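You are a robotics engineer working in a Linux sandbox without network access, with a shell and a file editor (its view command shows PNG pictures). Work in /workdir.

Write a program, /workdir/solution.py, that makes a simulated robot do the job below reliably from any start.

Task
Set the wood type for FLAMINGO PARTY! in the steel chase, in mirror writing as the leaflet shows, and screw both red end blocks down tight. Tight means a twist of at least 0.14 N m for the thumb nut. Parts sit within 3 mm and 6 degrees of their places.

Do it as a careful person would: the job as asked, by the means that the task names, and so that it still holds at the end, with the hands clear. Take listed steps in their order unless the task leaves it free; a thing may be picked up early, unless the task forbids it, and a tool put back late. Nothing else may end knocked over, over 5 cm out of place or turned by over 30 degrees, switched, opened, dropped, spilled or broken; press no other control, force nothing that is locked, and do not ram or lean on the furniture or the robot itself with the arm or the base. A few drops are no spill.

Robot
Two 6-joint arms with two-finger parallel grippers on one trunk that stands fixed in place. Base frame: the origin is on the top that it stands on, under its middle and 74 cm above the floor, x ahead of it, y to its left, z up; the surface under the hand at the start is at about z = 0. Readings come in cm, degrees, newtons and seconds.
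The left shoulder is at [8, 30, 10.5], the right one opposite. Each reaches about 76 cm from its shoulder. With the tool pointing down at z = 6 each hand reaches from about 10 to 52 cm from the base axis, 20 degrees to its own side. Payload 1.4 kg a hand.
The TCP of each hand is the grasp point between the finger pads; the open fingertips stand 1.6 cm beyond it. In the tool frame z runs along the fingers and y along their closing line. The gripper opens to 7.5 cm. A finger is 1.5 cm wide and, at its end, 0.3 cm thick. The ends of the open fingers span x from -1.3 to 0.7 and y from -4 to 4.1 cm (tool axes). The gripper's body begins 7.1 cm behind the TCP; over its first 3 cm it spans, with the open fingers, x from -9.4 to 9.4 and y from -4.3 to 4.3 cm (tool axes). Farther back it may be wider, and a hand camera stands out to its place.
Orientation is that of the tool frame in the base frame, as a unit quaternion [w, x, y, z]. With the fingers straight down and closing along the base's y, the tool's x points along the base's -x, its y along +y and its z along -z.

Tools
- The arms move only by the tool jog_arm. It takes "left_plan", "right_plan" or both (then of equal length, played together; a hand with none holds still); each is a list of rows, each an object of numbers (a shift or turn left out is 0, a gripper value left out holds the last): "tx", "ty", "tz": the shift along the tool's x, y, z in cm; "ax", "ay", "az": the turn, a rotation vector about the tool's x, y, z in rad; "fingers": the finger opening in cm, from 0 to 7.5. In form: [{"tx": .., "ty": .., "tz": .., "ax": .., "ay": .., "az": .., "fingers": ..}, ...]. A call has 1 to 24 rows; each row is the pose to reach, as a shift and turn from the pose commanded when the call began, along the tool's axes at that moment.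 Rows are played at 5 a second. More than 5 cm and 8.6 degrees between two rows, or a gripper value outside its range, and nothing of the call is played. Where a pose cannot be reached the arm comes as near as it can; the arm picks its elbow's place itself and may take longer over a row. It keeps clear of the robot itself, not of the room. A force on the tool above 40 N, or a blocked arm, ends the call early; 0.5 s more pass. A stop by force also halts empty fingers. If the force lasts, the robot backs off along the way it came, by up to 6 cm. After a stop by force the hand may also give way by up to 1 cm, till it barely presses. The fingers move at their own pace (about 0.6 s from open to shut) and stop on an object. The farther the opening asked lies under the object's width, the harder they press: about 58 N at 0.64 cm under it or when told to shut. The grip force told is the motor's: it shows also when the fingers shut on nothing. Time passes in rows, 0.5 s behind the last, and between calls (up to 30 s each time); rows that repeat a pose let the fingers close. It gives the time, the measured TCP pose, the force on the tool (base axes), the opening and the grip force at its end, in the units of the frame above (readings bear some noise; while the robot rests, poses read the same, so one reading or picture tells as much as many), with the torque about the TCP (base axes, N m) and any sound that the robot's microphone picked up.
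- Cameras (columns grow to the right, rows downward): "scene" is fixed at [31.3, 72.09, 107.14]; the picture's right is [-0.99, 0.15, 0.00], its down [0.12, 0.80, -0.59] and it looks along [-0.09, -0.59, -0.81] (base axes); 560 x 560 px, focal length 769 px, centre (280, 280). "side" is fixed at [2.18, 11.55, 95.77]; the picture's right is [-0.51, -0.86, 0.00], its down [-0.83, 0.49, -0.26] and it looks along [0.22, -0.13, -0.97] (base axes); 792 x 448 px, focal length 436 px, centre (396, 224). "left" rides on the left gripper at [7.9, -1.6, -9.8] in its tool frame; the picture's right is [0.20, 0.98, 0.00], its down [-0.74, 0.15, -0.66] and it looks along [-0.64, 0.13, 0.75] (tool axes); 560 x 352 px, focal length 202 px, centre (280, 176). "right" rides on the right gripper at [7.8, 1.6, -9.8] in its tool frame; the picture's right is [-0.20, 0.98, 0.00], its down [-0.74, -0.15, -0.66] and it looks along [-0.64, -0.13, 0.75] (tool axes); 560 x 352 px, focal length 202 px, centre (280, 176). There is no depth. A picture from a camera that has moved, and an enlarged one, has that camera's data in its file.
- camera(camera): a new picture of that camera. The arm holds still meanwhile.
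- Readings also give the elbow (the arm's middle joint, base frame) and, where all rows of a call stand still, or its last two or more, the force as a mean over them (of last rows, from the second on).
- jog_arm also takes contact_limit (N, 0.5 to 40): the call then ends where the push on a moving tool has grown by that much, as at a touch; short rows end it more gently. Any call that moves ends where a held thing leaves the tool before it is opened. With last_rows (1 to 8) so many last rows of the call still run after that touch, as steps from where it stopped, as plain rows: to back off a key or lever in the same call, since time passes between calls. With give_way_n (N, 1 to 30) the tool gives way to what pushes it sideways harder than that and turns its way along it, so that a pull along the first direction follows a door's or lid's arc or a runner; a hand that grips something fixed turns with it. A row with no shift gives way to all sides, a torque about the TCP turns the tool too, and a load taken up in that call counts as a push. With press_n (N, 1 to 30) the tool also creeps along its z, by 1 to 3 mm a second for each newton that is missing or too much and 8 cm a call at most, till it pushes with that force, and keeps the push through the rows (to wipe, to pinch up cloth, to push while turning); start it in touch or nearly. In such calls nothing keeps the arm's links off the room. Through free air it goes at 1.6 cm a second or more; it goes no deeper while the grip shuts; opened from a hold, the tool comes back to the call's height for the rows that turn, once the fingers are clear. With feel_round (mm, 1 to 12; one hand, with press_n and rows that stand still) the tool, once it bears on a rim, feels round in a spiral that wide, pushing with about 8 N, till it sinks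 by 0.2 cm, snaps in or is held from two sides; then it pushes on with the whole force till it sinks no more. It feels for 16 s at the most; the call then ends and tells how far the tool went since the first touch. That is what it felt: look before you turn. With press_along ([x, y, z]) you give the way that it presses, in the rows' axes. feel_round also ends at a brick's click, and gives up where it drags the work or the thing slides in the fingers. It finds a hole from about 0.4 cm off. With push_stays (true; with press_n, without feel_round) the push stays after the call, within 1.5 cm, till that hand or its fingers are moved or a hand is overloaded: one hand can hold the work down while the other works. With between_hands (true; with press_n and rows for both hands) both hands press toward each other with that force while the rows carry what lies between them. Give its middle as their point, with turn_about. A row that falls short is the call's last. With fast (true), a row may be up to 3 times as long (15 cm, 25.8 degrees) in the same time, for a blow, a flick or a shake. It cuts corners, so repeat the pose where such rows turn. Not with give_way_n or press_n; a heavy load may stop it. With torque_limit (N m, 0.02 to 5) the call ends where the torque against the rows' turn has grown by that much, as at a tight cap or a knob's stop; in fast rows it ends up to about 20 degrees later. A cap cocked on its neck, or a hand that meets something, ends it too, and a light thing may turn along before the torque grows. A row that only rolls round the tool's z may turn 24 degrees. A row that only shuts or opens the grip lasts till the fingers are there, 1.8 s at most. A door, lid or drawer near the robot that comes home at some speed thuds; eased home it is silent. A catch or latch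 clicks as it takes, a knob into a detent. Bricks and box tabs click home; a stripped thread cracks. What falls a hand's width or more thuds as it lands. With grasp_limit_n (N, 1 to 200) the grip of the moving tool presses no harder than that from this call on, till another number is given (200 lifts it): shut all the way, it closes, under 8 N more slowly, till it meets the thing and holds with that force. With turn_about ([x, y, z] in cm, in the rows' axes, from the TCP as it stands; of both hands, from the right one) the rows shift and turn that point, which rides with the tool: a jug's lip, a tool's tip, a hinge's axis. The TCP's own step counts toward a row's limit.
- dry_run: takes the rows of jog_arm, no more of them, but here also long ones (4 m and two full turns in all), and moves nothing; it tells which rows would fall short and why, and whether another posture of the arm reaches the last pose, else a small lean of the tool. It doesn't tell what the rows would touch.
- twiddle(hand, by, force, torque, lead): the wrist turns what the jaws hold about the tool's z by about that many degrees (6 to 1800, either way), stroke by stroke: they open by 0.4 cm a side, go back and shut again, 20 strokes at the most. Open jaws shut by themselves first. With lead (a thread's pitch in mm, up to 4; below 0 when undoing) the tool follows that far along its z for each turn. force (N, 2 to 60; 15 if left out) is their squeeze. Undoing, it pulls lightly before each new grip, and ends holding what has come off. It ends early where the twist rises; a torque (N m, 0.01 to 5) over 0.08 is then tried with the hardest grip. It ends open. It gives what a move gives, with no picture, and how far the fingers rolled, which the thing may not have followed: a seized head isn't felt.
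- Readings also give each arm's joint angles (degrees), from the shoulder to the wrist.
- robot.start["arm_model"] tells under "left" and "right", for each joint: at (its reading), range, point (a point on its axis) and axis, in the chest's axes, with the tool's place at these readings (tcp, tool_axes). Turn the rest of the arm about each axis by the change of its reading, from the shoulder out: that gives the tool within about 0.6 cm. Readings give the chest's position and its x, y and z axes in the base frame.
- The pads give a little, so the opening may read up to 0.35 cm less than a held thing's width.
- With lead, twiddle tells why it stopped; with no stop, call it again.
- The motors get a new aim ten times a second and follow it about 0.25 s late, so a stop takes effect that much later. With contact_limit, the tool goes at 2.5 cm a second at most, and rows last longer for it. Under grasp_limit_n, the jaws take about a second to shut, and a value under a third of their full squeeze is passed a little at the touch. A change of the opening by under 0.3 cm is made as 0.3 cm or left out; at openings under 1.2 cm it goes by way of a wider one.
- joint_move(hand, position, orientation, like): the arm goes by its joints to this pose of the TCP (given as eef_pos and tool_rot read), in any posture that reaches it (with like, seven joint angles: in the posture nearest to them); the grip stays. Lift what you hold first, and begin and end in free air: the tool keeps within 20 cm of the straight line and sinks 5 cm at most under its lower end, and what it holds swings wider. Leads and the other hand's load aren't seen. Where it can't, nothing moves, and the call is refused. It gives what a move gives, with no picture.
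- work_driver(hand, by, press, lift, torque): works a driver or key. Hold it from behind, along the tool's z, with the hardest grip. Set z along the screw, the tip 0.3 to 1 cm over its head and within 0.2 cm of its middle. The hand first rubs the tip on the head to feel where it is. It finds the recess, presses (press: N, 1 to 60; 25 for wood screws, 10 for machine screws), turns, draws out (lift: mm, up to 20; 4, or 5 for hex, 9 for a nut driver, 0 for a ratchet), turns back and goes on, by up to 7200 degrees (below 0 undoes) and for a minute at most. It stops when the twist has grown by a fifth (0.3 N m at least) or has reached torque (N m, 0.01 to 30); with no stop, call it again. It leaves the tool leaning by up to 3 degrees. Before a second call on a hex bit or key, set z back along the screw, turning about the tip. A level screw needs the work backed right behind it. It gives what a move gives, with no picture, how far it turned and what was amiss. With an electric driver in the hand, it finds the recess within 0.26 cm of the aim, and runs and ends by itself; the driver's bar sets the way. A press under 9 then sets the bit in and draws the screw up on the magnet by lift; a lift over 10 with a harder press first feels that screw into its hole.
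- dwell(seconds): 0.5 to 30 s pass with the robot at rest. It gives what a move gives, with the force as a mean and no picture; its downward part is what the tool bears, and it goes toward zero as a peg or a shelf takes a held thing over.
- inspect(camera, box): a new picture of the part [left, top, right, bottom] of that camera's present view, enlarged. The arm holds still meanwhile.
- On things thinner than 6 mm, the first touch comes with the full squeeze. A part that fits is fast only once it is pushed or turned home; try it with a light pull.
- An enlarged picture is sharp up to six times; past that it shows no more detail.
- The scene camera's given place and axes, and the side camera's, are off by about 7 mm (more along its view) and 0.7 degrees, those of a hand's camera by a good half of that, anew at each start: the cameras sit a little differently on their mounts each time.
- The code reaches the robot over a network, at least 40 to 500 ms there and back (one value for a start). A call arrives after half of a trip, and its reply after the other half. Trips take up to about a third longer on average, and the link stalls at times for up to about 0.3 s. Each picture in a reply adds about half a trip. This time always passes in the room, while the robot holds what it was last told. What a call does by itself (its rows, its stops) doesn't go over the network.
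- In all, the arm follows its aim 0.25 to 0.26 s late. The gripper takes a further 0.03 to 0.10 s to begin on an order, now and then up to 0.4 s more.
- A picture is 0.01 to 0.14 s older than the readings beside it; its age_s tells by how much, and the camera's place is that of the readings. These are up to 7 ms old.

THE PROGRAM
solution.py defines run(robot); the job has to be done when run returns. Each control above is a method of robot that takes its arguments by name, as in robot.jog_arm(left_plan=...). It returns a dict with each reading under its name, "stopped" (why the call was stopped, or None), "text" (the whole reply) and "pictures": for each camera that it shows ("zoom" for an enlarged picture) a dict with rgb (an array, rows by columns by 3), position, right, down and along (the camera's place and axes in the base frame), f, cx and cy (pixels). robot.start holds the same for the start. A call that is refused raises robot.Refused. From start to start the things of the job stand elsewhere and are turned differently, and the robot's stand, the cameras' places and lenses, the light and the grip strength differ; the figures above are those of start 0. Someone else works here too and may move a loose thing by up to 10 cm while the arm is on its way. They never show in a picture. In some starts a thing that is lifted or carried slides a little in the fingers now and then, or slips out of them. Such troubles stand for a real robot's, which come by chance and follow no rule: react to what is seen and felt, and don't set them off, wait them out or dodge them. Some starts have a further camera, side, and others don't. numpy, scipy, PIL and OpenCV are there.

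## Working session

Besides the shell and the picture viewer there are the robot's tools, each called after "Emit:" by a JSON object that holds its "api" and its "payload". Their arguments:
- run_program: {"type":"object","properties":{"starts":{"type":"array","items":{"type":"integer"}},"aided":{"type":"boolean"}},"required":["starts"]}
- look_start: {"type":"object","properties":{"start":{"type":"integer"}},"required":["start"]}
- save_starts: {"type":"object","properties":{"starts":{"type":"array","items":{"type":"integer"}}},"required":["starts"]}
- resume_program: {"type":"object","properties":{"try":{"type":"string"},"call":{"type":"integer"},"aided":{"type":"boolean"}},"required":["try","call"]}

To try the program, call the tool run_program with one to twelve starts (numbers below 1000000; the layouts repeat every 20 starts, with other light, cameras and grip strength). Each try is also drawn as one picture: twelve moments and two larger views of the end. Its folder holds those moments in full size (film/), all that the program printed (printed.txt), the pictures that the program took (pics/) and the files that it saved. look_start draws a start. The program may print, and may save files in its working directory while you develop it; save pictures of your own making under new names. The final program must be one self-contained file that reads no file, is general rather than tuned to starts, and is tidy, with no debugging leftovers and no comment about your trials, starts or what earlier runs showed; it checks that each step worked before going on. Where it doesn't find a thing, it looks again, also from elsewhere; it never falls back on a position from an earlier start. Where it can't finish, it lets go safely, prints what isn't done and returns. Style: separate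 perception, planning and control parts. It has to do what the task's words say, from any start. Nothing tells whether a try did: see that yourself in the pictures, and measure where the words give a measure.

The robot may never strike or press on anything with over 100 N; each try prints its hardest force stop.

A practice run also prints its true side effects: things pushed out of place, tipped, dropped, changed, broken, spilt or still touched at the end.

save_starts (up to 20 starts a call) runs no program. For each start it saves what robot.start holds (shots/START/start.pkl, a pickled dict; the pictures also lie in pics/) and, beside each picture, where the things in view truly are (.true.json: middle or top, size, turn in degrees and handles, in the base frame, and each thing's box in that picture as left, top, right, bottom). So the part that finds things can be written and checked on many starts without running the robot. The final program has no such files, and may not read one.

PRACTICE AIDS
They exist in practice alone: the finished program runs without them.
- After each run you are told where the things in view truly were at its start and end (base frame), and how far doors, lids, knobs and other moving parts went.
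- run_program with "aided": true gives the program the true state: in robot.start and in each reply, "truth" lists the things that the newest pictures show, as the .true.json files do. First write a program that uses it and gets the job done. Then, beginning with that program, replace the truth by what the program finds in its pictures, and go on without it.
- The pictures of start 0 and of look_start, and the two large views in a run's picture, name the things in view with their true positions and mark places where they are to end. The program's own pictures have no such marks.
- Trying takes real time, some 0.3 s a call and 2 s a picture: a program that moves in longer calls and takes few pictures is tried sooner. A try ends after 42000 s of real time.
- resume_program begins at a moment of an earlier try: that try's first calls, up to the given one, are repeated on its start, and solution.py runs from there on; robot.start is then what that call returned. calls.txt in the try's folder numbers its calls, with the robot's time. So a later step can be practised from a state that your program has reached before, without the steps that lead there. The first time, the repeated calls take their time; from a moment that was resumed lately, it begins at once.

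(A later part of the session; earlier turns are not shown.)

Emit:
{"api": "run_program", "payload": {"starts": [300,301,302,303,304,305,306,307,308,309]}}

```text
start 300: the program ran to its end; ended at 1259 s after 861 calls; force stops 0; side effects: none; picture: runs/048_start300/film.png
truly, at the start (base frame, cm): type chase middle [26.2, 0.7, 1.7], turned -90.0 degrees; letter block middle [21.7, -21.6, 1.8], turned -90.0 degrees; letter block middle [28.7, -16.0, 1.8], turned -90.0 degrees; letter block middle [35.7, 22.6, 1.8], turned -90.0 degrees; letter block middle [28.7, -21.6, 1.8], turned -90.0 degrees; letter block middle [38.1, 16.8, 1.8], turned 78.0 degrees; letter block middle [28.7, -27.2, 1.8], turned -90.0 degrees; letter block middle [36.6, -21.5, 1.8], turned 28.0 degrees; letter block middle [28.7, 22.6, 1.8], turned -90.0 degrees; flamingo block middle [28.7, 28.2, 1.8], turned -90.0 degrees; letter block middle [21.7, 17.0, 1.8], turned -90.0 degrees; letter block middle [22.6, -33.2, 1.6], turned 127.0 degrees; letter block middle [28.7, 17.0, 1.8], turned -90.0 degrees; letter block middle [21.7, -16.0, 1.8], turned -90.0 degrees; letter block middle [21.7, 28.2, 1.8], turned -90.0 degrees; exclamation block middle [35.7, -16.0, 1.8], turned -90.0 degrees
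truly, at the end (base frame, cm): type chase middle [26.1, 0.6, 1.7], turned -90.0 degrees; letter block middle [28.8, -8.0, 2.2], turned -90.0 degrees; letter block middle [28.7, -6.4, 2.2], turned -90.0 degrees; letter block middle [28.8, -4.6, 2.2], turned -90.0 degrees; letter block middle [28.8, -2.6, 2.2], turned -90.0 degrees; letter block middle [28.8, -0.9, 2.2], turned 90.0 degrees; letter block middle [28.8, 0.6, 2.2], turned -90.0 degrees; letter block middle [28.7, 2.4, 2.2], turned -90.0 degrees; letter block middle [28.8, 4.4, 2.2], turned -90.0 degrees; flamingo block middle [23.4, -7.7, 2.2], turned -90.0 degrees; letter block middle [23.4, -5.9, 2.2], turned -90.0 degrees; letter block middle [23.4, -4.0, 2.2], turned -90.0 degrees; letter block middle [23.4, -2.1, 2.2], turned -90.0 degrees; letter block middle [23.4, -0.2, 2.2], turned -90.0 degrees; letter block middle [23.4, 1.6, 2.2], turned -90.0 degrees; exclamation block middle [23.4, 3.1, 2.2], turned -90.0 degrees

start 301: the program ran to its end; ended at 1138 s after 817 calls; force stops 0; side effects: none; picture: runs/048_start301/film.png
truly, at the start (base frame, cm): type chase middle [31.2, 0.7, 1.7], turned -90.0 degrees; letter block middle [26.7, -21.6, 1.8], turned -90.0 degrees; letter block middle [33.7, -16.0, 1.8], turned -90.0 degrees; letter block middle [40.7, 22.6, 1.8], turned -90.0 degrees; letter block middle [33.7, -21.6, 1.8], turned -90.0 degrees; letter block middle [40.7, 17.0, 1.8], turned -90.0 degrees; letter block middle [33.7, -27.2, 1.8], turned -90.0 degrees; letter block middle [40.7, -21.6, 1.8], turned -90.0 degrees; letter block middle [33.7, 22.6, 1.8], turned -90.0 degrees; flamingo block middle [33.7, 28.2, 1.8], turned -90.0 degrees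; letter block middle [26.7, 17.0, 1.8], turned -90.0 degrees; letter block middle [23.4, -33.9, 1.5], turned -122.0 degrees; letter block middle [33.7, 17.0, 1.8], turned -90.0 degrees; letter block middle [26.7, -16.0, 1.8], turned -90.0 degrees; letter block middle [26.7, 28.2, 1.8], turned -90.0 degrees; exclamation block middle [41.5, -16.2, 1.8], turned 86.0 degrees
truly, at the end (base frame, cm): type chase middle [31.1, 0.7, 1.7], turned -90.0 degrees; letter block middle [33.8, -7.9, 2.2], turned -90.0 degrees; letter block middle [33.7, -6.3, 2.2], turned -90.0 degrees; letter block middle [28.4, -3.9, 2.2], turned -90.0 degrees; letter block middle [33.7, -2.5, 2.2], turned -90.0 degrees; letter block middle [33.8, -0.9, 2.2], turned -90.0 degrees; letter block middle [33.8, 0.6, 2.2], turned -90.0 degrees; letter block middle [33.8, 2.5, 2.2], turned -91.0 degrees; letter block middle [33.7, 4.6, 2.7], turned -90.0 degrees; flamingo block middle [28.4, -7.7, 2.2], turned -90.0 degrees; letter block middle [28.4, -5.8, 2.2], turned -90.0 degrees; letter block middle [33.8, -4.5, 2.2], turned -90.0 degrees; letter block middle [28.4, -2.0, 2.2], turned -90.0 degrees; letter block middle [28.4, -0.2, 2.2], turned -90.0 degrees; letter block middle [28.4, 1.7, 2.2], turned -90.0 degrees; exclamation block middle [28.4, 3.2, 2.2], turned -90.0 degrees

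start 302: the program ran to its end; ended at 1570 s after 862 calls; force stops 0; side effects: none; picture: runs/048_start302/film.png
truly, at the start (base frame, cm): type chase middle [26.2, 0.7, 1.7], turned -90.0 degrees; letter block middle [21.7, -21.6, 1.8], turned -90.0 degrees; letter block middle [28.7, -16.0, 1.8], turned -90.0 degrees; letter block middle [35.7, 22.6, 1.8], turned -90.0 degrees; letter block middle [28.7, -21.6, 1.8], turned -90.0 degrees; letter block middle [43.9, 9.0, 1.8], turned -99.0 degrees; letter block middle [28.7, -27.2, 1.8], turned -90.0 degrees; letter block middle [35.7, -21.6, 1.8], turned -90.0 degrees; letter block middle [28.7, 22.6, 1.8], turned -90.0 degrees; flamingo block middle [28.7, 28.2, 1.8], turned -90.0 degrees; letter block middle [21.7, 17.0, 1.8], turned -90.0 degrees; letter block middle [20.2, -28.1, 1.8], turned 158.0 degrees; letter block middle [28.7, 17.0, 1.8], turned -90.0 degrees; letter block middle [21.7, -16.0, 1.8], turned -90.0 degrees; letter block middle [21.7, 28.2, 1.8], turned -90.0 degrees; exclamation block middle [35.7, -16.0, 1.8], turned -90.0 degrees
truly, at the end (base frame, cm): type chase middle [26.1, 0.6, 1.7], turned -90.0 degrees; letter block middle [28.8, -8.0, 2.2], turned -90.0 degrees; letter block middle [28.8, -6.4, 2.2], turned -90.0 degrees; letter block middle [28.8, -4.6, 2.2], turned -90.0 degrees; letter block middle [28.8, -2.6, 2.2], turned -90.0 degrees; letter block middle [28.8, -0.9, 2.2], turned -90.0 degrees; letter block middle [28.8, 0.5, 2.2], turned -90.0 degrees; letter block middle [28.8, 2.4, 2.2], turned -90.0 degrees; letter block middle [28.8, 4.4, 2.2], turned -90.0 degrees; flamingo block middle [23.4, -7.7, 2.2], turned -90.0 degrees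; letter block middle [23.4, -5.9, 2.2], turned -90.0 degrees; letter block middle [23.4, -4.0, 2.2], turned -90.0 degrees; letter block middle [23.4, -2.1, 2.2], turned -90.0 degrees; letter block middle [23.4, -0.2, 2.2], turned -90.0 degrees; letter block middle [23.4, 1.6, 2.2], turned -90.0 degrees; exclamation block middle [23.3, 3.1, 2.2], turned -90.0 degrees

start 303: the program ran to its end; ended at 1293 s after 879 calls; force stops 0; side effects: none; picture: runs/048_start303/film.png
truly, at the start (base frame, cm): type chase middle [31.2, 0.7, 1.7], turned -90.0 degrees; letter block middle [26.7, -21.6, 1.8], turned -90.0 degrees; letter block middle [33.7, -16.0, 1.8], turned -90.0 degrees; letter block middle [40.7, 22.6, 1.8], turned -90.0 degrees; letter block middle [33.7, -21.6, 1.8], turned -90.0 degrees; letter block middle [47.9, 10.0, 1.8], turned 25.0 degrees; letter block middle [36.3, -28.4, 1.8], turned -163.0 degrees; letter block middle [40.7, -21.6, 1.8], turned -90.0 degrees; letter block middle [33.7, 22.6, 1.8], turned -90.0 degrees; flamingo block middle [33.7, 28.2, 1.8], turned -90.0 degrees; letter block middle [26.7, 17.0, 1.8], turned -90.0 degrees; letter block middle [22.6, -27.0, 1.8], turned 45.0 degrees; letter block middle [33.7, 17.0, 1.8], turned -90.0 degrees; letter block middle [26.7, -16.0, 1.8], turned -90.0 degrees; letter block middle [26.7, 28.2, 1.8], turned -90.0 degrees; exclamation block middle [40.7, -16.0, 1.8], turned -90.0 degrees
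truly, at the end (base frame, cm): type chase middle [31.1, 0.7, 1.7], turned -90.0 degrees; letter block middle [33.8, -7.9, 2.2], turned -90.0 degrees; letter block middle [33.8, -6.4, 2.2], turned -90.0 degrees; letter block middle [33.8, -4.6, 2.2], turned -90.0 degrees; letter block middle [33.8, -2.6, 2.2], turned -90.0 degrees; letter block middle [33.8, -0.9, 2.2], turned 90.0 degrees; letter block middle [33.8, 0.6, 2.2], turned -90.0 degrees; letter block middle [33.8, 2.5, 2.2], turned -90.0 degrees; letter block middle [33.9, 4.4, 2.2], turned -90.0 degrees; flamingo block middle [28.4, -7.7, 2.2], turned -90.0 degrees; letter block middle [28.4, -5.8, 2.2], turned -90.0 degrees; letter block middle [28.4, -4.0, 2.2], turned -90.0 degrees; letter block middle [28.4, -2.0, 2.2], turned -90.0 degrees; letter block middle [28.4, -0.2, 2.2], turned -90.0 degrees; letter block middle [28.5, 1.6, 2.2], turned -90.0 degrees; exclamation block middle [28.4, 3.2, 2.2], turned -90.0 degrees

start 304: the program ran to its end; ended at 1424 s after 880 calls; force stops 0; side effects: none; picture: runs/048_start304/film.png
truly, at the start (base frame, cm): type chase middle [26.8, -4.4, 1.7], turned -90.0 degrees; letter block middle [22.2, -26.7, 1.8], turned -90.0 degrees; letter block middle [29.2, -21.1, 1.8], turned -90.0 degrees; letter block middle [36.4, 17.5, 1.8], turned -90.0 degrees; letter block middle [29.2, -26.7, 1.8], turned -90.0 degrees; letter block middle [36.4, 11.9, 1.8], turned -90.0 degrees; letter block middle [29.2, -32.3, 1.8], turned -90.0 degrees; letter block middle [36.2, -26.7, 1.8], turned -90.0 degrees; letter block middle [29.4, 17.5, 1.8], turned -90.0 degrees; flamingo block middle [29.4, 23.1, 1.8], turned -90.0 degrees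; letter block middle [22.4, 11.9, 1.8], turned -90.0 degrees; letter block middle [12.6, -36.8, 1.2], turned 124.0 degrees; letter block middle [29.4, 11.9, 1.8], turned -90.0 degrees; letter block middle [22.2, -21.1, 1.8], turned -90.0 degrees; letter block middle [22.4, 23.1, 1.8], turned -90.0 degrees; exclamation block middle [36.2, -21.1, 1.8], turned -90.0 degrees
truly, at the end (base frame, cm): type chase middle [26.7, -4.4, 1.7], turned -90.0 degrees; letter block middle [29.4, -13.1, 2.2], turned -90.0 degrees; letter block middle [29.4, -11.5, 2.2], turned -90.0 degrees; letter block middle [29.4, -9.7, 2.2], turned -90.0 degrees; letter block middle [29.4, -7.7, 2.2], turned -90.0 degrees; letter block middle [29.5, -6.0, 2.2], turned -90.0 degrees; letter block middle [29.4, -4.5, 2.2], turned -90.0 degrees; letter block middle [29.4, -2.7, 2.2], turned -90.0 degrees; letter block middle [29.5, -0.7, 2.2], turned -90.0 degrees; flamingo block middle [24.0, -12.8, 2.2], turned -90.0 degrees; letter block middle [24.0, -10.9, 2.2], turned -90.0 degrees; letter block middle [24.0, -9.1, 2.2], turned -90.0 degrees; letter block middle [24.0, -7.1, 2.2], turned -90.0 degrees; letter block middle [24.0, -5.3, 2.2], turned -90.0 degrees; letter block middle [24.1, -3.4, 2.2], turned -91.0 degrees; exclamation block middle [24.0, -1.9, 2.2], turned -91.0 degrees

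start 305: the program ran to its end; ended at 1225 s after 881 calls; force stops 0; side effects: none; picture: runs/048_start305/film.png
truly, at the start (base frame, cm): type chase middle [31.2, -4.3, 1.7], turned -90.0 degrees; letter block middle [26.7, -26.6, 1.8], turned -90.0 degrees; letter block middle [33.7, -21.0, 1.8], turned -90.0 degrees; letter block middle [40.7, 17.6, 1.8], turned -90.0 degrees; letter block middle [33.7, -26.6, 1.8], turned -90.0 degrees; letter block middle [40.7, 12.0, 1.8], turned -90.0 degrees; letter block middle [33.7, -32.2, 1.8], turned -90.0 degrees; letter block middle [40.7, -26.6, 1.8], turned -90.0 degrees; letter block middle [33.7, 17.6, 1.8], turned -90.0 degrees; flamingo block middle [33.7, 23.2, 1.8], turned -90.0 degrees; letter block middle [26.7, 12.0, 1.8], turned -90.0 degrees; letter block middle [17.9, -32.9, 1.2], turned -7.0 degrees; letter block middle [33.7, 12.0, 1.8], turned -90.0 degrees; letter block middle [26.7, -21.0, 1.8], turned -90.0 degrees; letter block middle [26.7, 23.2, 1.8], turned -90.0 degrees; exclamation block middle [40.7, -21.0, 1.8], turned -90.0 degrees
truly, at the end (base frame, cm): type chase middle [31.1, -4.3, 1.7], turned -90.0 degrees; letter block middle [33.8, -12.9, 2.2], turned -90.0 degrees; letter block middle [33.8, -11.4, 2.2], turned -90.0 degrees; letter block middle [33.8, -9.6, 2.2], turned -90.0 degrees; letter block middle [33.8, -7.6, 2.2], turned -90.0 degrees; letter block middle [33.8, -5.9, 2.2], turned -90.0 degrees; letter block middle [33.8, -4.4, 2.2], turned -90.0 degrees; letter block middle [33.8, -2.5, 2.2], turned -90.0 degrees; letter block middle [33.8, -0.6, 2.2], turned -90.0 degrees; flamingo block middle [28.4, -12.7, 2.2], turned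 -90.0 degrees; letter block middle [28.4, -10.8, 2.2], turned -90.0 degrees; letter block middle [28.4, -9.0, 2.2], turned -90.0 degrees; letter block middle [28.4, -7.0, 2.2], turned -90.0 degrees; letter block middle [28.4, -5.2, 2.2], turned -90.0 degrees; letter block middle [28.4, -3.4, 2.2], turned -90.0 degrees; exclamation block middle [28.4, -1.8, 2.2], turned -90.0 degrees

start 306: the program ran to its end; ended at 1227 s after 844 calls; force stops 0; side effects: none; picture: runs/048_start306/film.png
truly, at the start (base frame, cm): type chase middle [31.2, -4.3, 1.7], turned -90.0 degrees; letter block middle [26.7, -26.6, 1.8], turned -90.0 degrees; letter block middle [33.3, -19.9, 1.8], turned -99.0 degrees; letter block middle [40.7, 17.6, 1.8], turned -90.0 degrees; letter block middle [33.7, -26.6, 1.8], turned -90.0 degrees; letter block middle [48.0, 6.3, 1.8], turned 163.0 degrees; letter block middle [33.7, -32.2, 1.8], turned -90.0 degrees; letter block middle [40.7, -26.6, 1.8], turned -90.0 degrees; letter block middle [33.7, 17.6, 1.8], turned -90.0 degrees; flamingo block middle [33.7, 23.2, 1.8], turned -90.0 degrees; letter block middle [26.7, 12.0, 1.8], turned -90.0 degrees; letter block middle [25.9, -38.8, 1.5], turned 174.0 degrees; letter block middle [33.7, 12.0, 1.8], turned -90.0 degrees; letter block middle [26.7, -21.0, 1.8], turned -90.0 degrees; letter block middle [26.7, 23.2, 1.8], turned -90.0 degrees; exclamation block middle [40.7, -21.0, 1.8], turned -90.0 degrees
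truly, at the end (base frame, cm): type chase middle [31.1, -4.3, 1.7], turned -90.0 degrees; letter block middle [33.8, -12.9, 2.2], turned -90.0 degrees; letter block middle [33.8, -11.4, 2.2], turned -90.0 degrees; letter block middle [28.4, -9.0, 2.2], turned -90.0 degrees; letter block middle [33.8, -7.6, 2.2], turned -90.0 degrees; letter block middle [33.8, -5.9, 2.2], turned 90.0 degrees; letter block middle [33.8, -4.4, 2.2], turned -90.0 degrees; letter block middle [33.8, -2.6, 2.2], turned -90.0 degrees; letter block middle [33.8, -0.6, 2.2], turned -90.0 degrees; flamingo block middle [28.4, -12.7, 2.2], turned -90.0 degrees; letter block middle [28.4, -10.8, 2.2], turned -90.0 degrees; letter block middle [33.8, -9.6, 2.2], turned -90.0 degrees; letter block middle [28.4, -7.0, 2.2], turned -90.0 degrees; letter block middle [28.4, -5.2, 2.2], turned -90.0 degrees; letter block middle [28.4, -3.3, 2.2], turned -90.0 degrees; exclamation block middle [28.4, -1.8, 2.2], turned -90.0 degrees

start 307: the program ran to its end; ended at 1511 s after 817 calls; force stops 0; side effects: none; picture: runs/048_start307/film.png
truly, at the start (base frame, cm): type chase middle [31.9, -9.1, 1.7], turned -90.0 degrees; letter block middle [26.2, -30.0, 1.8], turned 20.0 degrees; letter block middle [34.3, -25.8, 1.8], turned -90.0 degrees; letter block middle [41.4, 12.8, 1.8], turned -90.0 degrees; letter block middle [34.3, -31.4, 1.8], turned -90.0 degrees; letter block middle [41.4, 7.2, 1.8], turned -90.0 degrees; letter block middle [34.3, -37.0, 1.8], turned -90.0 degrees; letter block middle [41.3, -31.4, 1.8], turned -90.0 degrees; letter block middle [34.4, 12.8, 1.8], turned -90.0 degrees; flamingo block middle [34.4, 18.4, 1.8], turned -90.0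 degrees; letter block middle [27.4, 7.3, 1.8], turned -90.0 degrees; letter block middle [18.1, -42.6, 1.2], turned 28.0 degrees; letter block middle [34.4, 7.2, 1.8], turned -90.0 degrees; letter block middle [27.3, -25.7, 1.8], turned -90.0 degrees; letter block middle [27.4, 18.5, 1.8], turned -90.0 degrees; exclamation block middle [41.3, -25.8, 1.8], turned -90.0 degrees
truly, at the end (base frame, cm): type chase middle [31.7, -9.1, 1.7], turned -90.0 degrees; letter block middle [34.4, -17.7, 2.2], turned -90.0 degrees; letter block middle [34.4, -16.1, 2.2], turned -90.0 degrees; letter block middle [34.4, -14.3, 2.2], turned -90.0 degrees; letter block middle [34.4, -12.3, 2.2], turned -90.0 degrees; letter block middle [34.4, -10.7, 2.2], turned -90.0 degrees; letter block middle [34.4, -9.2, 2.2], turned -90.0 degrees; letter block middle [34.4, -7.3, 2.2], turned -90.0 degrees; letter block middle [34.4, -5.3, 2.2], turned -90.0 degrees; flamingo block middle [29.0, -17.4, 2.2], turned -90.0 degrees; letter block middle [29.0, -15.6, 2.2], turned -90.0 degrees; letter block middle [29.0, -13.7, 2.2], turned -90.0 degrees; letter block middle [29.0, -11.8, 2.2], turned -90.0 degrees; letter block middle [29.0, -9.9, 2.2], turned -90.0 degrees; letter block middle [29.0, -8.1, 2.2], turned -90.0 degrees; exclamation block middle [29.0, -6.6, 2.2], turned -90.0 degrees

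start 308: the program ran to its end; ended at 1521 s after 987 calls; force stops 0; side effects: none; picture: runs/048_start308/film.png
truly, at the start (base frame, cm): type chase middle [31.2, -4.3, 1.7], turned -90.0 degrees; letter block middle [26.7, -26.6, 1.8], turned -90.0 degrees; letter block middle [33.7, -21.0, 1.8], turned -90.0 degrees; letter block middle [40.7, 17.6, 1.8], turned -90.0 degrees; letter block middle [33.7, -26.6, 1.8], turned -90.0 degrees; letter block middle [40.7, 12.0, 1.8], turned -90.0 degrees; letter block middle [33.7, -32.2, 1.8], turned -90.0 degrees; letter block middle [40.7, -26.6, 1.8], turned -90.0 degrees; letter block middle [33.7, 17.6, 1.8], turned -90.0 degrees; flamingo block middle [33.7, 23.2, 1.8], turned -90.0 degrees; letter block middle [26.7, 12.0, 1.8], turned -90.0 degrees; letter block middle [19.9, -35.6, 1.4], turned -90.0 degrees; letter block middle [33.7, 12.0, 1.8], turned -90.0 degrees; letter block middle [26.7, -21.0, 1.8], turned -90.0 degrees; letter block middle [26.7, 23.2, 1.8], turned -90.0 degrees; exclamation block middle [40.7, -21.0, 1.8], turned -90.0 degrees
truly, at the end (base frame, cm): type chase middle [31.1, -4.3, 1.7], turned -90.0 degrees; letter block middle [33.8, -12.9, 2.2], turned -90.0 degrees; letter block middle [33.8, -11.3, 2.2], turned -90.0 degrees; letter block middle [33.8, -9.5, 2.2], turned -90.0 degrees; letter block middle [33.8, -7.5, 2.2], turned -90.0 degrees; letter block middle [33.8, -5.9, 2.2], turned -90.0 degrees; letter block middle [33.8, -4.4, 2.2], turned -90.0 degrees; letter block middle [33.8, -2.5, 2.2], turned -90.0 degrees; letter block middle [33.9, -0.6, 2.2], turned -90.0 degrees; flamingo block middle [28.4, -12.6, 2.2], turned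 -90.0 degrees; letter block middle [28.4, -10.8, 2.2], turned -90.0 degrees; letter block middle [28.4, -8.9, 2.2], turned -90.0 degrees; letter block middle [28.5, -7.0, 2.2], turned -90.0 degrees; letter block middle [28.5, -5.1, 2.2], turned -90.0 degrees; letter block middle [28.5, -3.3, 2.2], turned -90.0 degrees; exclamation block middle [28.4, -1.8, 2.2], turned -90.0 degrees

start 309: the program ran to its end; ended at 1371 s after 894 calls; force stops 0; side effects: none; picture: runs/048_start309/film.png
truly, at the start (base frame, cm): type chase middle [31.2, -4.3, 1.7], turned -90.0 degrees; letter block middle [26.7, -26.6, 1.8], turned -90.0 degrees; letter block middle [33.7, -21.0, 1.8], turned -90.0 degrees; letter block middle [40.7, 17.6, 1.8], turned -90.0 degrees; letter block middle [33.7, -26.6, 1.8], turned -90.0 degrees; letter block middle [40.7, 12.0, 1.8], turned -90.0 degrees; letter block middle [33.7, -32.2, 1.8], turned -90.0 degrees; letter block middle [40.7, -26.6, 1.8], turned -90.0 degrees; letter block middle [33.7, 17.6, 1.8], turned -90.0 degrees; flamingo block middle [33.7, 23.2, 1.8], turned -90.0 degrees; letter block middle [26.7, 12.0, 1.8], turned -90.0 degrees; letter block middle [16.7, -33.9, 1.2], turned -78.0 degrees; letter block middle [33.7, 12.0, 1.8], turned -90.0 degrees; letter block middle [26.7, -21.0, 1.8], turned -90.0 degrees; letter block middle [26.7, 23.2, 1.8], turned -90.0 degrees; exclamation block middle [40.7, -21.0, 1.8], turned -90.0 degrees
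truly, at the end (base frame, cm): type chase middle [31.1, -4.3, 1.7], turned -90.0 degrees; letter block middle [33.7, -13.0, 2.2], turned -90.0 degrees; letter block middle [33.7, -11.4, 2.2], turned -90.0 degrees; letter block middle [33.8, -9.6, 2.2], turned -90.0 degrees; letter block middle [33.7, -7.6, 2.2], turned -90.0 degrees; letter block middle [33.8, -5.9, 2.2], turned -90.0 degrees; letter block middle [33.8, -4.4, 2.2], turned -90.0 degrees; letter block middle [33.8, -2.6, 2.2], turned -90.0 degrees; letter block middle [33.8, -0.6, 2.2], turned -90.0 degrees; flamingo block middle [28.4, -12.7, 2.2], turned -90.0 degrees; letter block middle [28.4, -10.8, 2.2], turned -90.0 degrees; letter block middle [28.4, -9.0, 2.2], turned -90.0 degrees; letter block middle [28.4, -7.0, 2.2], turned -90.0 degrees; letter block middle [28.4, -5.2, 2.2], turned -90.0 degrees; letter block middle [28.4, -3.4, 2.2], turned -90.0 degrees; exclamation block middle [28.4, -1.8, 2.2], turned -90.0 degrees
```

```bash
cd /workdir/runs/048_start301; wc -c ../048_*/printed.txt; ls; ls pics | wc -l; ls pics | grep png | tail -130 | tr '\n' ' '; cut -c1-150 calls.txt | sed -n 1,5p
```

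```text
0 ../048_start300/printed.txt
0 ../048_start301/printed.txt
0 ../048_start302/printed.txt
0 ../048_start303/printed.txt
0 ../048_start304/printed.txt
0 ../048_start305/printed.txt
0 ../048_start306/printed.txt
0 ../048_start307/printed.txt
0 ../048_start308/printed.txt
0 ../048_start309/printed.txt
0 total
calls.txt
film
film.png
pics
printed.txt
solution.py
436
297_left.png 298_zoom.png 302_left.png 303_zoom.png 314_left.png 315_zoom.png 323_left.png 324_zoom.png 329_left.png 330_zoom.png 337_left.png 338_zoom.png 346_left.png 347_zoom.png 351_left.png 352_zoom.png 359_left.png 360_zoom.png 369_left.png 370_zoom.png 377_right.png 378_zoom.png 385_right.png 386_zoom.png 393_right.png 394_zoom.png 402_left.png 403_zoom.png 414_left.png 415_zoom.png 425_left.png 426_zoom.png 432_right.png 433_zoom.png 441_right.png 442_zoom.png 452_right.png 453_zoom.png 460_left.png 461_zoom.png 471_left.png 472_zoom.png 479_left.png 480_zoom.png 484_left.png 485_zoom.png 486_zoom.png 487_zoom.png 488_zoom.png 489_zoom.png 490_zoom.png 491_zoom.png 492_zoom.png 493_zoom.png 494_zoom.png 495_zoom.png 496_zoom.png 497_zoom.png 498_zoom.png 499_zoom.png 500_zoom.png 503_left.png 504_zoom.png 514_left.png 515_zoom.png 521_left.png 522_zoom.png 527_left.png 528_zoom.png 532_left.png 533_zoom.png 534_zoom.png 535_zoom.png 536_zoom.png 537_zoom.png 538_zoom.png 539_zoom.png 540_zoom.png 543_left.png 544_zoom.png 552_left.png 553_zoom.png 558_left.png 559_zoom.png 564_left.png 565_zoom.png 568_left.png 569_zoom.png 578_left.png 579_zoom.png 583_left.png 584_zoom.png 591_left.png 592_zoom.png 598_left.png 599_zoom.png 603_left.png 604_zoom.png 633_left.png 634_zoom.png 661_left.png 662_zoom.png 690_left.png 691_zoom.png 706_left.png 707_zoom.png 714_left.png 715_zoom.png 721_right.png 722_zoom.png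 734_right.png 735_zoom.png 742_right.png 743_zoom.png 749_right.png 750_zoom.png 754_right.png 755_zoom.png 760_left.png 761_zoom.png 790_left.png 791_zoom.png 818_left.png 819_zoom.png 849_left.png 850_zoom.png 866_left.png 867_zoom.png 874_left.png 875_zoom.png 1 2.1 s jog_arm
2 2.2 s dry_run
3 4.2 s jog_arm
4 4.3 s camera
5 4.6 s inspect
```

View /workdir/runs/048_start301/film.png

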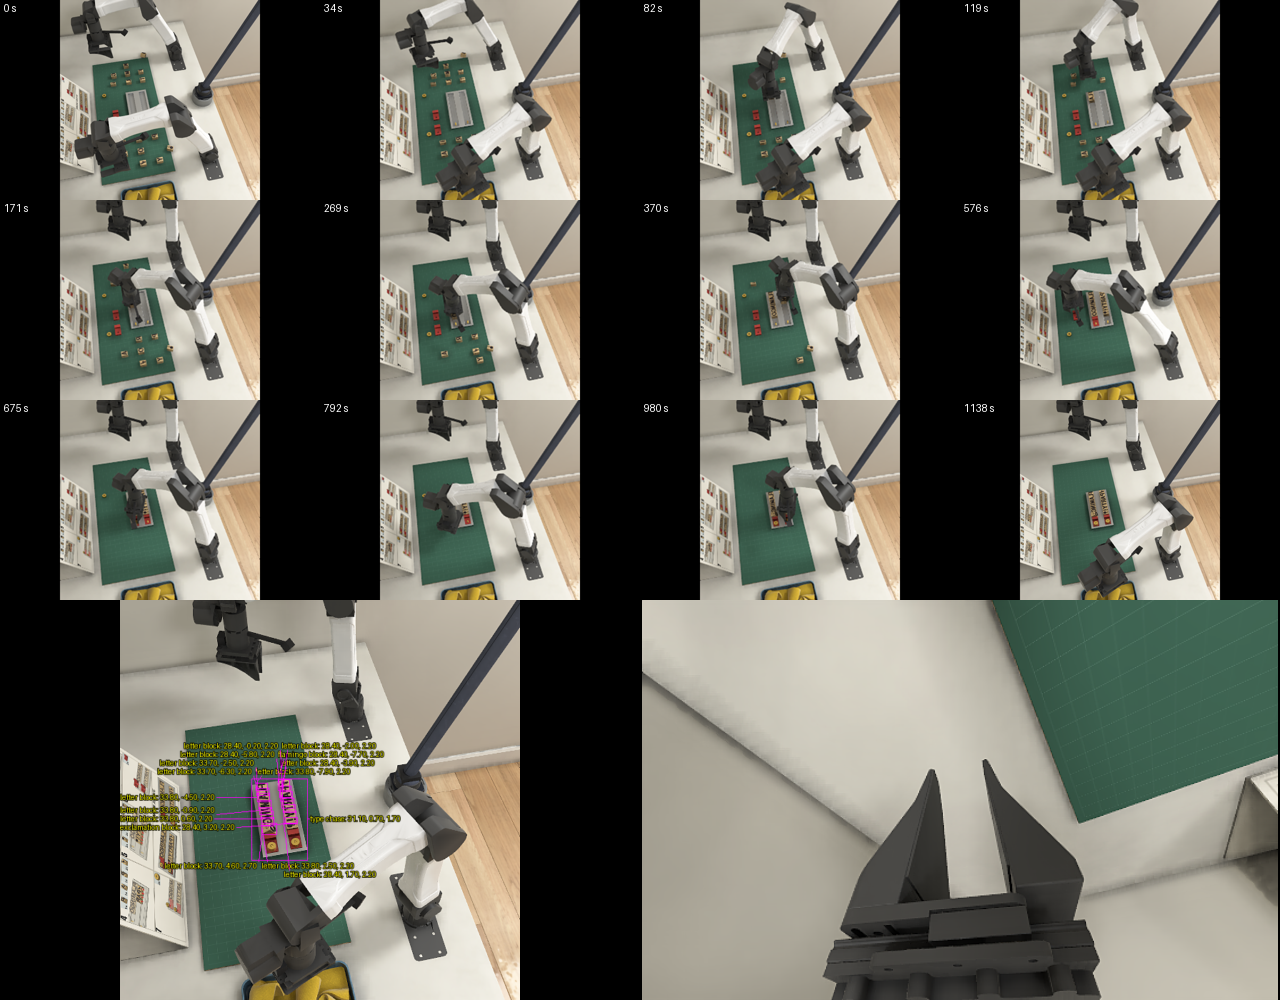

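```bash
cd /workdir/runs/048_start301; cat > /workdir/dev/pm.py <<'E'
import sys,glob,cv2,numpy as np
d='/workdir/runs/'+sys.argv[1]; ims=[]
for n in sys.argv[2:]:
    f=glob.glob(f'{d}/pics/{int(n):03d}_*.png')[0]
    im=cv2.resize(cv2.imread(f),(560,352)); cv2.putText(im,n,(5,20),0,0.7,(255,0,255),2); ims.append(im)
while len(ims)%3: ims.append(ims[0]*0)
cv2.imwrite('/tmp/v.png',np.vstack([np.hstack(ims[i:i+3]) for i in range(0,len(ims),3)]))
E
python /workdir/dev/pm.py 048_start301 484 492 515 522 528 527 565 584 592 599 715 874
```

```text
(no output)
```

View /tmp/v.png

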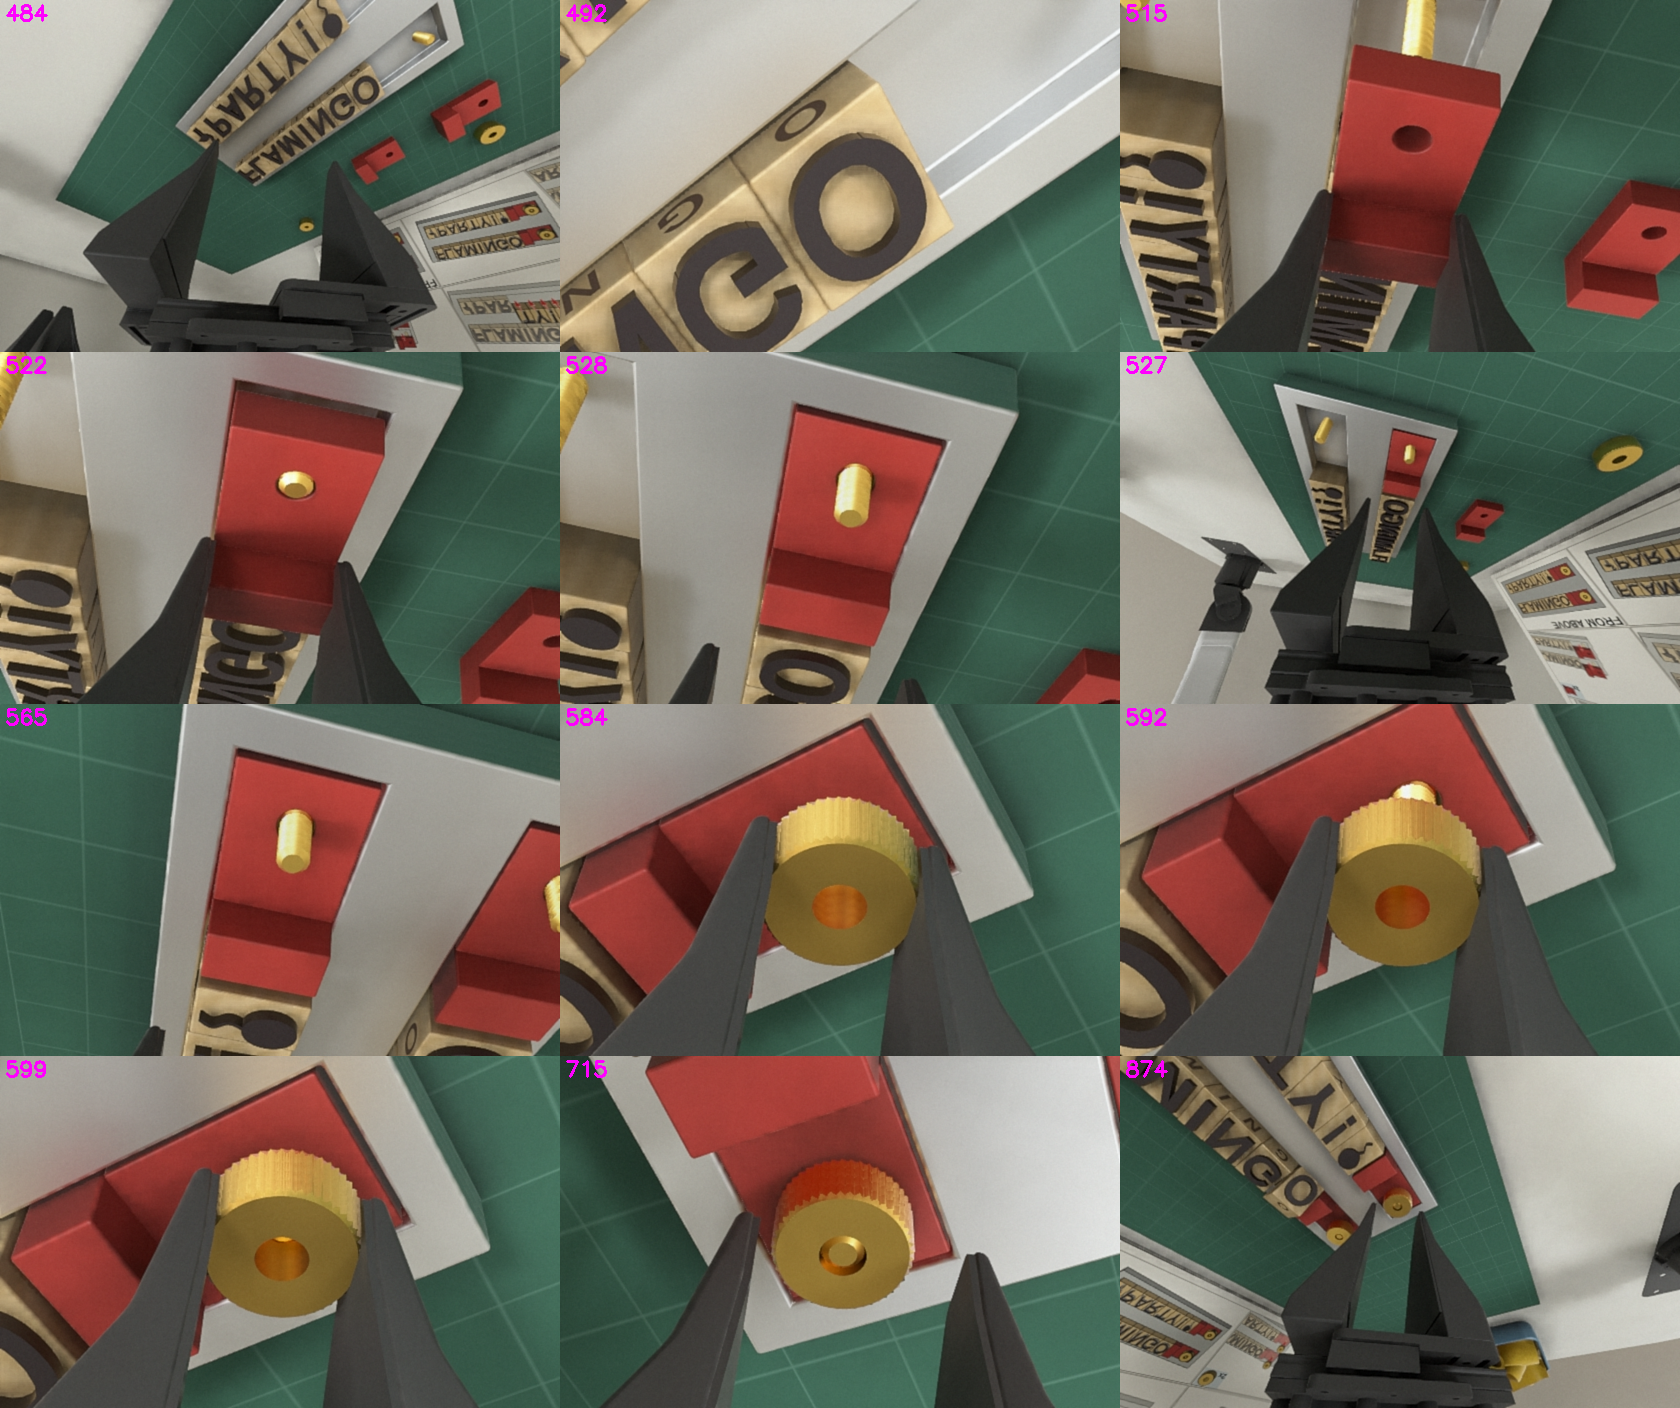

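```bash
python /workdir/dev/pm.py 048_start301 603 633 661 690 706 714 734 760 790 818 849 866; cat /workdir/dev/src/p4.py
```

```text
# ======================================================================================
# Control: one arm, and its camera
# ======================================================================================

class Interrupted(Exception):
    """A step didn't go as planned; looking again and starting it anew may help."""


class GiveUp(Exception):
    """The job can't be taken any further."""


class Hand:
    """Moves one arm to poses in the world, and makes up for the friction in its joints."""
    FRICTION_LAG = np.array([0.18, 0.56, 0.38, 0.24, 0.22, 0.25])  # degrees
    STIFFNESS = np.array([1.4, 1.4, 1.4, 0.175, 0.175, 0.175])     # N m a degree
    ROLL_FRICTION = 0.04    # N m

    def __init__(self, robot, side, base):
        self.robot, self.side = robot, side
        self.kinematics = Kinematics(robot.start, side)
        self.model = Calibration(self.kinematics, told_pose(robot.start['pictures'][side]), base)
        self.read(robot.start)
        self.aim = self.joints          # the posture last commanded
        self.bias = np.zeros(6)         # what the aim has to lead by, besides friction
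        self.aim_known = True
        self.parked = self.is_shut = False

    def read(self, reply):
        w, x, y, z = reply[f'{self.side}_tool_rot']
        told = frame(Rotation.from_quat([x, y, z, w]).as_matrix(), reply[f'{self.side}_eef_pos'])
        coarse = np.array(reply[f'{self.side}_joint angles'], float)[Kinematics.JOINTS]
        self.joints = self.kinematics.inverse(told[None], coarse)[0][0]
        self.width = reply[f'{self.side}_width']
        self.force = np.array(reply[f'{self.side}_wrist_force'])

    @property
    def pose(self):
        return self.model.tool(self.joints)

    def rows(self, aims, fingers=None):
        steps = [log6(inv(self.kinematics.tool(self.aim)) @ pose)
                 for pose in self.kinematics.tool(np.asarray(aims))]
        for before, step in zip(steps, steps[1:]):
            if np.linalg.norm(step[3:] - before[3:]) > np.pi:     # past half a turn, keep on the same way round
                step[3:] -= 2 * np.pi * unit(step[3:])
        grip = {} if fingers is None else {'fingers': float(np.clip(fingers, 0, 7.5))}
        return [dict(zip(('tx', 'ty', 'tz', 'ax', 'ay', 'az'), map(float, step)), **grip) for step in steps]

    def call(self, aims, fingers=None, **options):
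        """One call of the robot. Gives its reply, with 'stopped' set also where it ended far short."""
        self.parked = False
        try:
            reply = self.robot.jog_arm(**{f'{self.side}_plan': self.rows(aims, fingers)}, **options)
        except self.robot.Refused as refusal:
            raise Interrupted(f'a move of the {self.side} arm was refused: {refusal}') from refusal
        self.is_shut = self.is_shut if fingers is None else fingers == 0
        self.read(reply)
        self.aim, stopped = aims[-1], reply['stopped']
        if any('out of reach' in key for key in reply):
            self.aim_known = False
            if np.abs(self.aim - self.bias - self.joints).max() > 2:
                stopped = stopped or 'out of reach'
        if 'is now the measured one' in (stopped or ''):
            self.aim, self.aim_known = self.joints, True
        elif stopped:       # the robot has moved its aim by itself
            self.aim, self.aim_known = self.joints + self.bias, False
        return {**reply, 'stopped': stopped}

    def regain_aim(self):
        """In free air: names the present posture outright, so that the aim is known again."""
        pose = self.kinematics.tool(self.joints)
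        x, y, z, w = Rotation.from_matrix(pose[:3, :3]).as_quat().tolist()
        try:
            reply = self.robot.joint_move(hand=self.side, position=pose[:3, 3].tolist(), orientation=[w, x, y, z],
                                          like=np.insert(self.joints, 2, 0).tolist())
        except self.robot.Refused:
            return
        self.aim, self.aim_known, self.bias = self.joints, True, np.zeros(6)
        self.read(reply)

    def strain(self, posture, force):
        """How far the joints' aims must lie beyond a posture to push with that force there."""
        tool, twists = self.kinematics.forward(posture)
        force = force @ self.model.base[:3, :3]
        wrench = np.r_[force, np.cross(apply(tool, Z * FINGER_REACH), force)]
        return wrench @ twists / 100 / self.STIFFNESS

    def lead_through(self, postures, strains=0.0):
        """Aims for these postures, in which each joint leads by its friction, a row apart."""
        aims, before = [], self.joints
        last, lead = self.aim, np.clip(self.aim - self.bias - self.joints, -self.FRICTION_LAG, self.FRICTION_LAG)
        for posture, strain in zip(postures, np.broadcast_to(strains, np.shape(postures))):
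            moving = np.abs(posture - before) > 0.06
            lead = np.where(moving, self.FRICTION_LAG * np.sign(posture - before), lead)
            before = np.where(moving, posture, before)
            aim = np.clip(posture + lead + strain + self.bias, *(self.kinematics.limits + (0.5, -0.5)).T)
            a, b = self.kinematics.tool(np.array([last, aim]))
            parts = int(np.ceil(max(distance(a, b) / 4.8, angle_between(a, b) / 8.3, 0.1)))
            aims += list(np.linspace(last, aim, parts + 1)[1:])
            last = aim
        return aims

    def play(self, postures, fingers=None, strains=0.0):
        aims = self.lead_through(postures, strains)
        for first in range(0, len(aims), 24):
            reply = self.call(aims[first:first + 24], fingers)
            if reply['stopped']:
                raise Interrupted(f"the {self.side} arm was stopped: {reply['stopped']}")

    def postures(self, legs):
        """Joint angles along straight legs, each given as its end pose and its number of rows."""
        poses, start = [], self.pose
        for end, count in legs:
            step = log6(inv(start) @ end)
            poses += [start @ exp6(step * share) for share in np.arange(1, count + 1) / count]
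            start = end
        postures, room = self.model.joints_for(poses, self.joints)
        if room.min() < -3:
            raise Interrupted(f'the {self.side} arm would meet its limits')
        return postures

    def glide(self, *legs, fingers=None):
        self.play(self.postures(legs), fingers)

    def push(self, *legs):
        """Slides along what the hand touches. Each leg also names the force at its end."""
        postures = self.postures([(end, count) for end, count, _ in legs])
        forces = [np.zeros(3)]
        for _, count, force in legs:
            forces += list(np.linspace(forces[-1], force, count + 1)[1:])
        self.play(postures, strains=[self.strain(*row) for row in zip(postures, forces[1:])])

    def learn_bias(self):
        """In free air: what the joints trail by beyond their friction will be made up for."""
        lag = self.aim - self.bias - self.joints
        excess = lag - np.clip(lag, -self.FRICTION_LAG, self.FRICTION_LAG)
        self.bias = np.clip(self.bias + 0.5 * excess, -0.8, 0.8)

    def settle(self, goal, tolerance, tries=3):
        """Corrects the aim in free air till the TCP is that near a pose."""
        for _ in range(tries):
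            if not is_near(self.pose, goal, tolerance, 1.2):
                self.learn_bias()
                self.glide((goal, 2))

    def descend(self, above, goal):
        """Brings the open fingers down around something. False if they land on top of it."""
        self.settle(above, 0.2)
        self.glide((goal, 3))
        if self.pose[2, 3] > goal[2, 3] + 0.55:
            return False
        self.settle(goal, 0.16)
        return distance(self.pose, goal) < 0.5

    def travel(self, goal, fingers=None):
        """Swings over to a pose, nowhere lower than on the straight way, and round the room's edges."""
        if not self.aim_known:
            self.regain_aim()
        (end,), (room,) = self.model.joints_for([goal])
        if room < 0:
            raise Interrupted(f"the {self.side} arm can't get there")
        count = int(max(distance(self.pose, goal) / 3.8, np.abs(end - self.joints).max() / 7.5)) + 1
        shares = np.r_[np.arange(1, count) / count, 1 - 0.35 / count, 1 - 0.08 / count, 1]
        postures = self.joints + np.outer(shares, end - self.joints)
        poses = self.model.tool(postures)
        poses[:, 2, 3] = np.maximum(poses[:, 2, 3], self.pose[2, 3] + shares * (goal[2, 3] - self.pose[2, 3]))
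        inwards = np.zeros_like(poses)
        inwards[:, :2, 3] = unit(self.model.foot - poses[:, :2, 3]) * np.sin(np.pi * shares)[:, None]
        ways = []
        for cm in range(0, 9, 2):
            detour, room = self.model.joints_for(poses + cm * inwards)
            usable = (room > 0) & (np.abs(detour - postures).max(1) < 30)
            ways.append(np.where(usable[:, None], detour, postures))
        self.play(max(ways, key=lambda way: is_clear(self.model, way).sum()), fingers)
        self.learn_bias()

    def rise(self, height=6.4):
        """Takes the TCP straight up to that height, or as near to it as the arm allows."""
        pose = self.pose
        lifts = np.arange(0.5, height - pose[2, 3] + 0.25, 0.5)
        if len(lifts):
            room = self.model.joints_for([shift(z=lift) @ pose for lift in lifts], self.joints)[1]
            lift = lifts[room > 0].max(initial=0)
            self.glide((shift(z=min(lift, 0.8)) @ pose, 1), (shift(z=lift) @ pose, 1 + int(lift / 2)))

    def can_reach(self, *poses, margin=0.5):
        """Asks the robot, which knows its own body, whether the arm can take these poses."""
        inwards = shift(*margin * unit(self.model.foot - poses[-1][:2, 3]))
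        postures, room = self.model.joints_for([inwards @ pose for pose in poses])
        if room.min() < 0:
            return False
        way = np.linspace(self.joints, postures[0], 7)[1:-1]
        try:
            reply = self.robot.dry_run(**{f'{self.side}_plan': self.rows([*way, *postures])})
        except self.robot.Refused:
            return False
        short = next((value for key, value in reply.items() if 'fall short' in key), '')
        return all(int(row) <= len(way) for row in re.findall(r'\d+', short.split('(')[0]))

    def relax(self):
        """Takes the push off whatever the hand touches."""
        self.call([self.joints + self.bias])

    def grip(self, opening):
        self.call([self.aim, self.aim], opening)

    def has(self, span):
        """Whether the fingers are shut on something that wide."""
        return -0.45 < self.width - span < 0.2

    def twist(self, degrees, torque):
        """Turns what the fingers hold clockwise. True if that torque was met."""
        start = self.pose
        angles = np.linspace(0, -degrees, 2 + int(abs(degrees) / 7.8))[1:]
        postures = self.postures([(turn(Z, angle, start[:3, 3]) @ start, 1) for angle in angles])
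        reply = self.call(self.lead_through(postures)[:24], torque_limit=torque)
        slipping_at = reply[f'{self.side}_torque'][2] - self.ROLL_FRICTION
        return 'torque' in (reply['stopped'] or '') or slipping_at > torque


class Arms:
    """Both hands, of which only one at a time is out over the bench."""

    def __init__(self, hands, planner):
        self.hands, self.planner = hands, planner
        self.busy_side = None

    def use(self, side):
        self.park(but=side)
        return self.hands[side]

    def park(self, but=None):
        self.busy_side = but
        for side, hand in self.hands.items():
            if side != but and not hand.parked:
                hand.rise()
                hand.travel(self.planner.parking(side))
                hand.parked = True
                hand.aim_known = False      # whatever stops the other arm also moves this one's aim


class Eyes:
    """Takes pictures and works out where they were taken from."""

    def __init__(self, robot, hands, base):
        self.robot, self.hands, self.base = robot, hands, base
        self.gains = {}
        self.camera = self.wide = None
        self.closeups = []

    def look(self, camera):
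        """A new wide view. A hand's view also teaches that hand where it truly is."""
        picture = self.robot.camera(camera=camera)['pictures'][camera]
        return self.take_in(camera, picture)

    def take_in(self, camera, picture):
        told = told_pose(picture)
        if camera in self.hands:
            hand = self.hands[camera]
            hand.joints = hand.kinematics.inverse([told @ inv(hand.model.rough_mount)], hand.joints)[0][0]
            pose, covariance = hand.model.expect(hand.joints)
        else:
            pose, covariance = self.base @ told, np.diag(spread(1.5, 1.0) ** 2)
        view = View(picture, pose)
        gain = colour_gain(view)
        view.gain = self.gains[camera] = self.gains.get(camera, 1.0) if gain is None else gain
        locator = CameraLocator(view, covariance)
        view.located = locator.locate()
        if view.located and camera in self.hands:
            view.located = hand.model.saw_camera_at(hand.joints, view.pose, locator.information)
            view.pose = hand.model.camera(hand.joints)[0]
        self.camera, self.wide, self.closeups = camera, view, []
        return view

    def closeup(self, point, radius, pixels_per_cm):
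        """An enlarged view of a point in the last wide view; one taken before may do."""
        for view in self.closeups:
            if view.shows(point, radius) and view.scale(point) > 0.7 * pixels_per_cm:
                return view
        wide = self.wide
        zoom = np.clip(min(pixels_per_cm, wide.size[1] / 2.2 / radius) / wide.scale(point), 1, 6)
        extent = np.ceil(wide.size / zoom)
        corner = np.round(wide.project(point) - extent / 2).clip(0, wide.size - extent)
        box = [int(value) for value in (*corner, *(corner + extent))]
        picture = self.robot.inspect(camera=self.camera, box=box)['pictures']['zoom']
        self.closeups.append(View(picture, wide.pose, wide.gain))
        return self.closeups[-1]

    def check_fingertips(self, hand, sightings):
        """Finds the hand's camera on its mount, by where the last wide view has the fingertips.

        sightings holds, for each finger still wanted, the directions in which its tip was seen
        before. As something dark behind a tip can mislead, only two that agree count.
        """
        x, beyond_pad, z = FINGERTIP_CORNER
        for sign, earlier in list(sightings.items()):
            corner = np.array([x, sign * (hand.width / 2 + beyond_pad), z])
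            view = self.closeup(apply(hand.pose, corner), 2.2, 70)
            pixel = find_fingertip(view, view.project(apply(hand.pose, corner)))
            if pixel is None:
                continue
            direction = (pixel - view.centre) / view.focal
            twin = next((old for old in earlier if np.linalg.norm(old - direction) < 0.008), None)
            if twin is not None and hand.model.saw_fingertip(corner, (twin + direction) / 2):
                del sightings[sign]
            earlier.append(direction)
```

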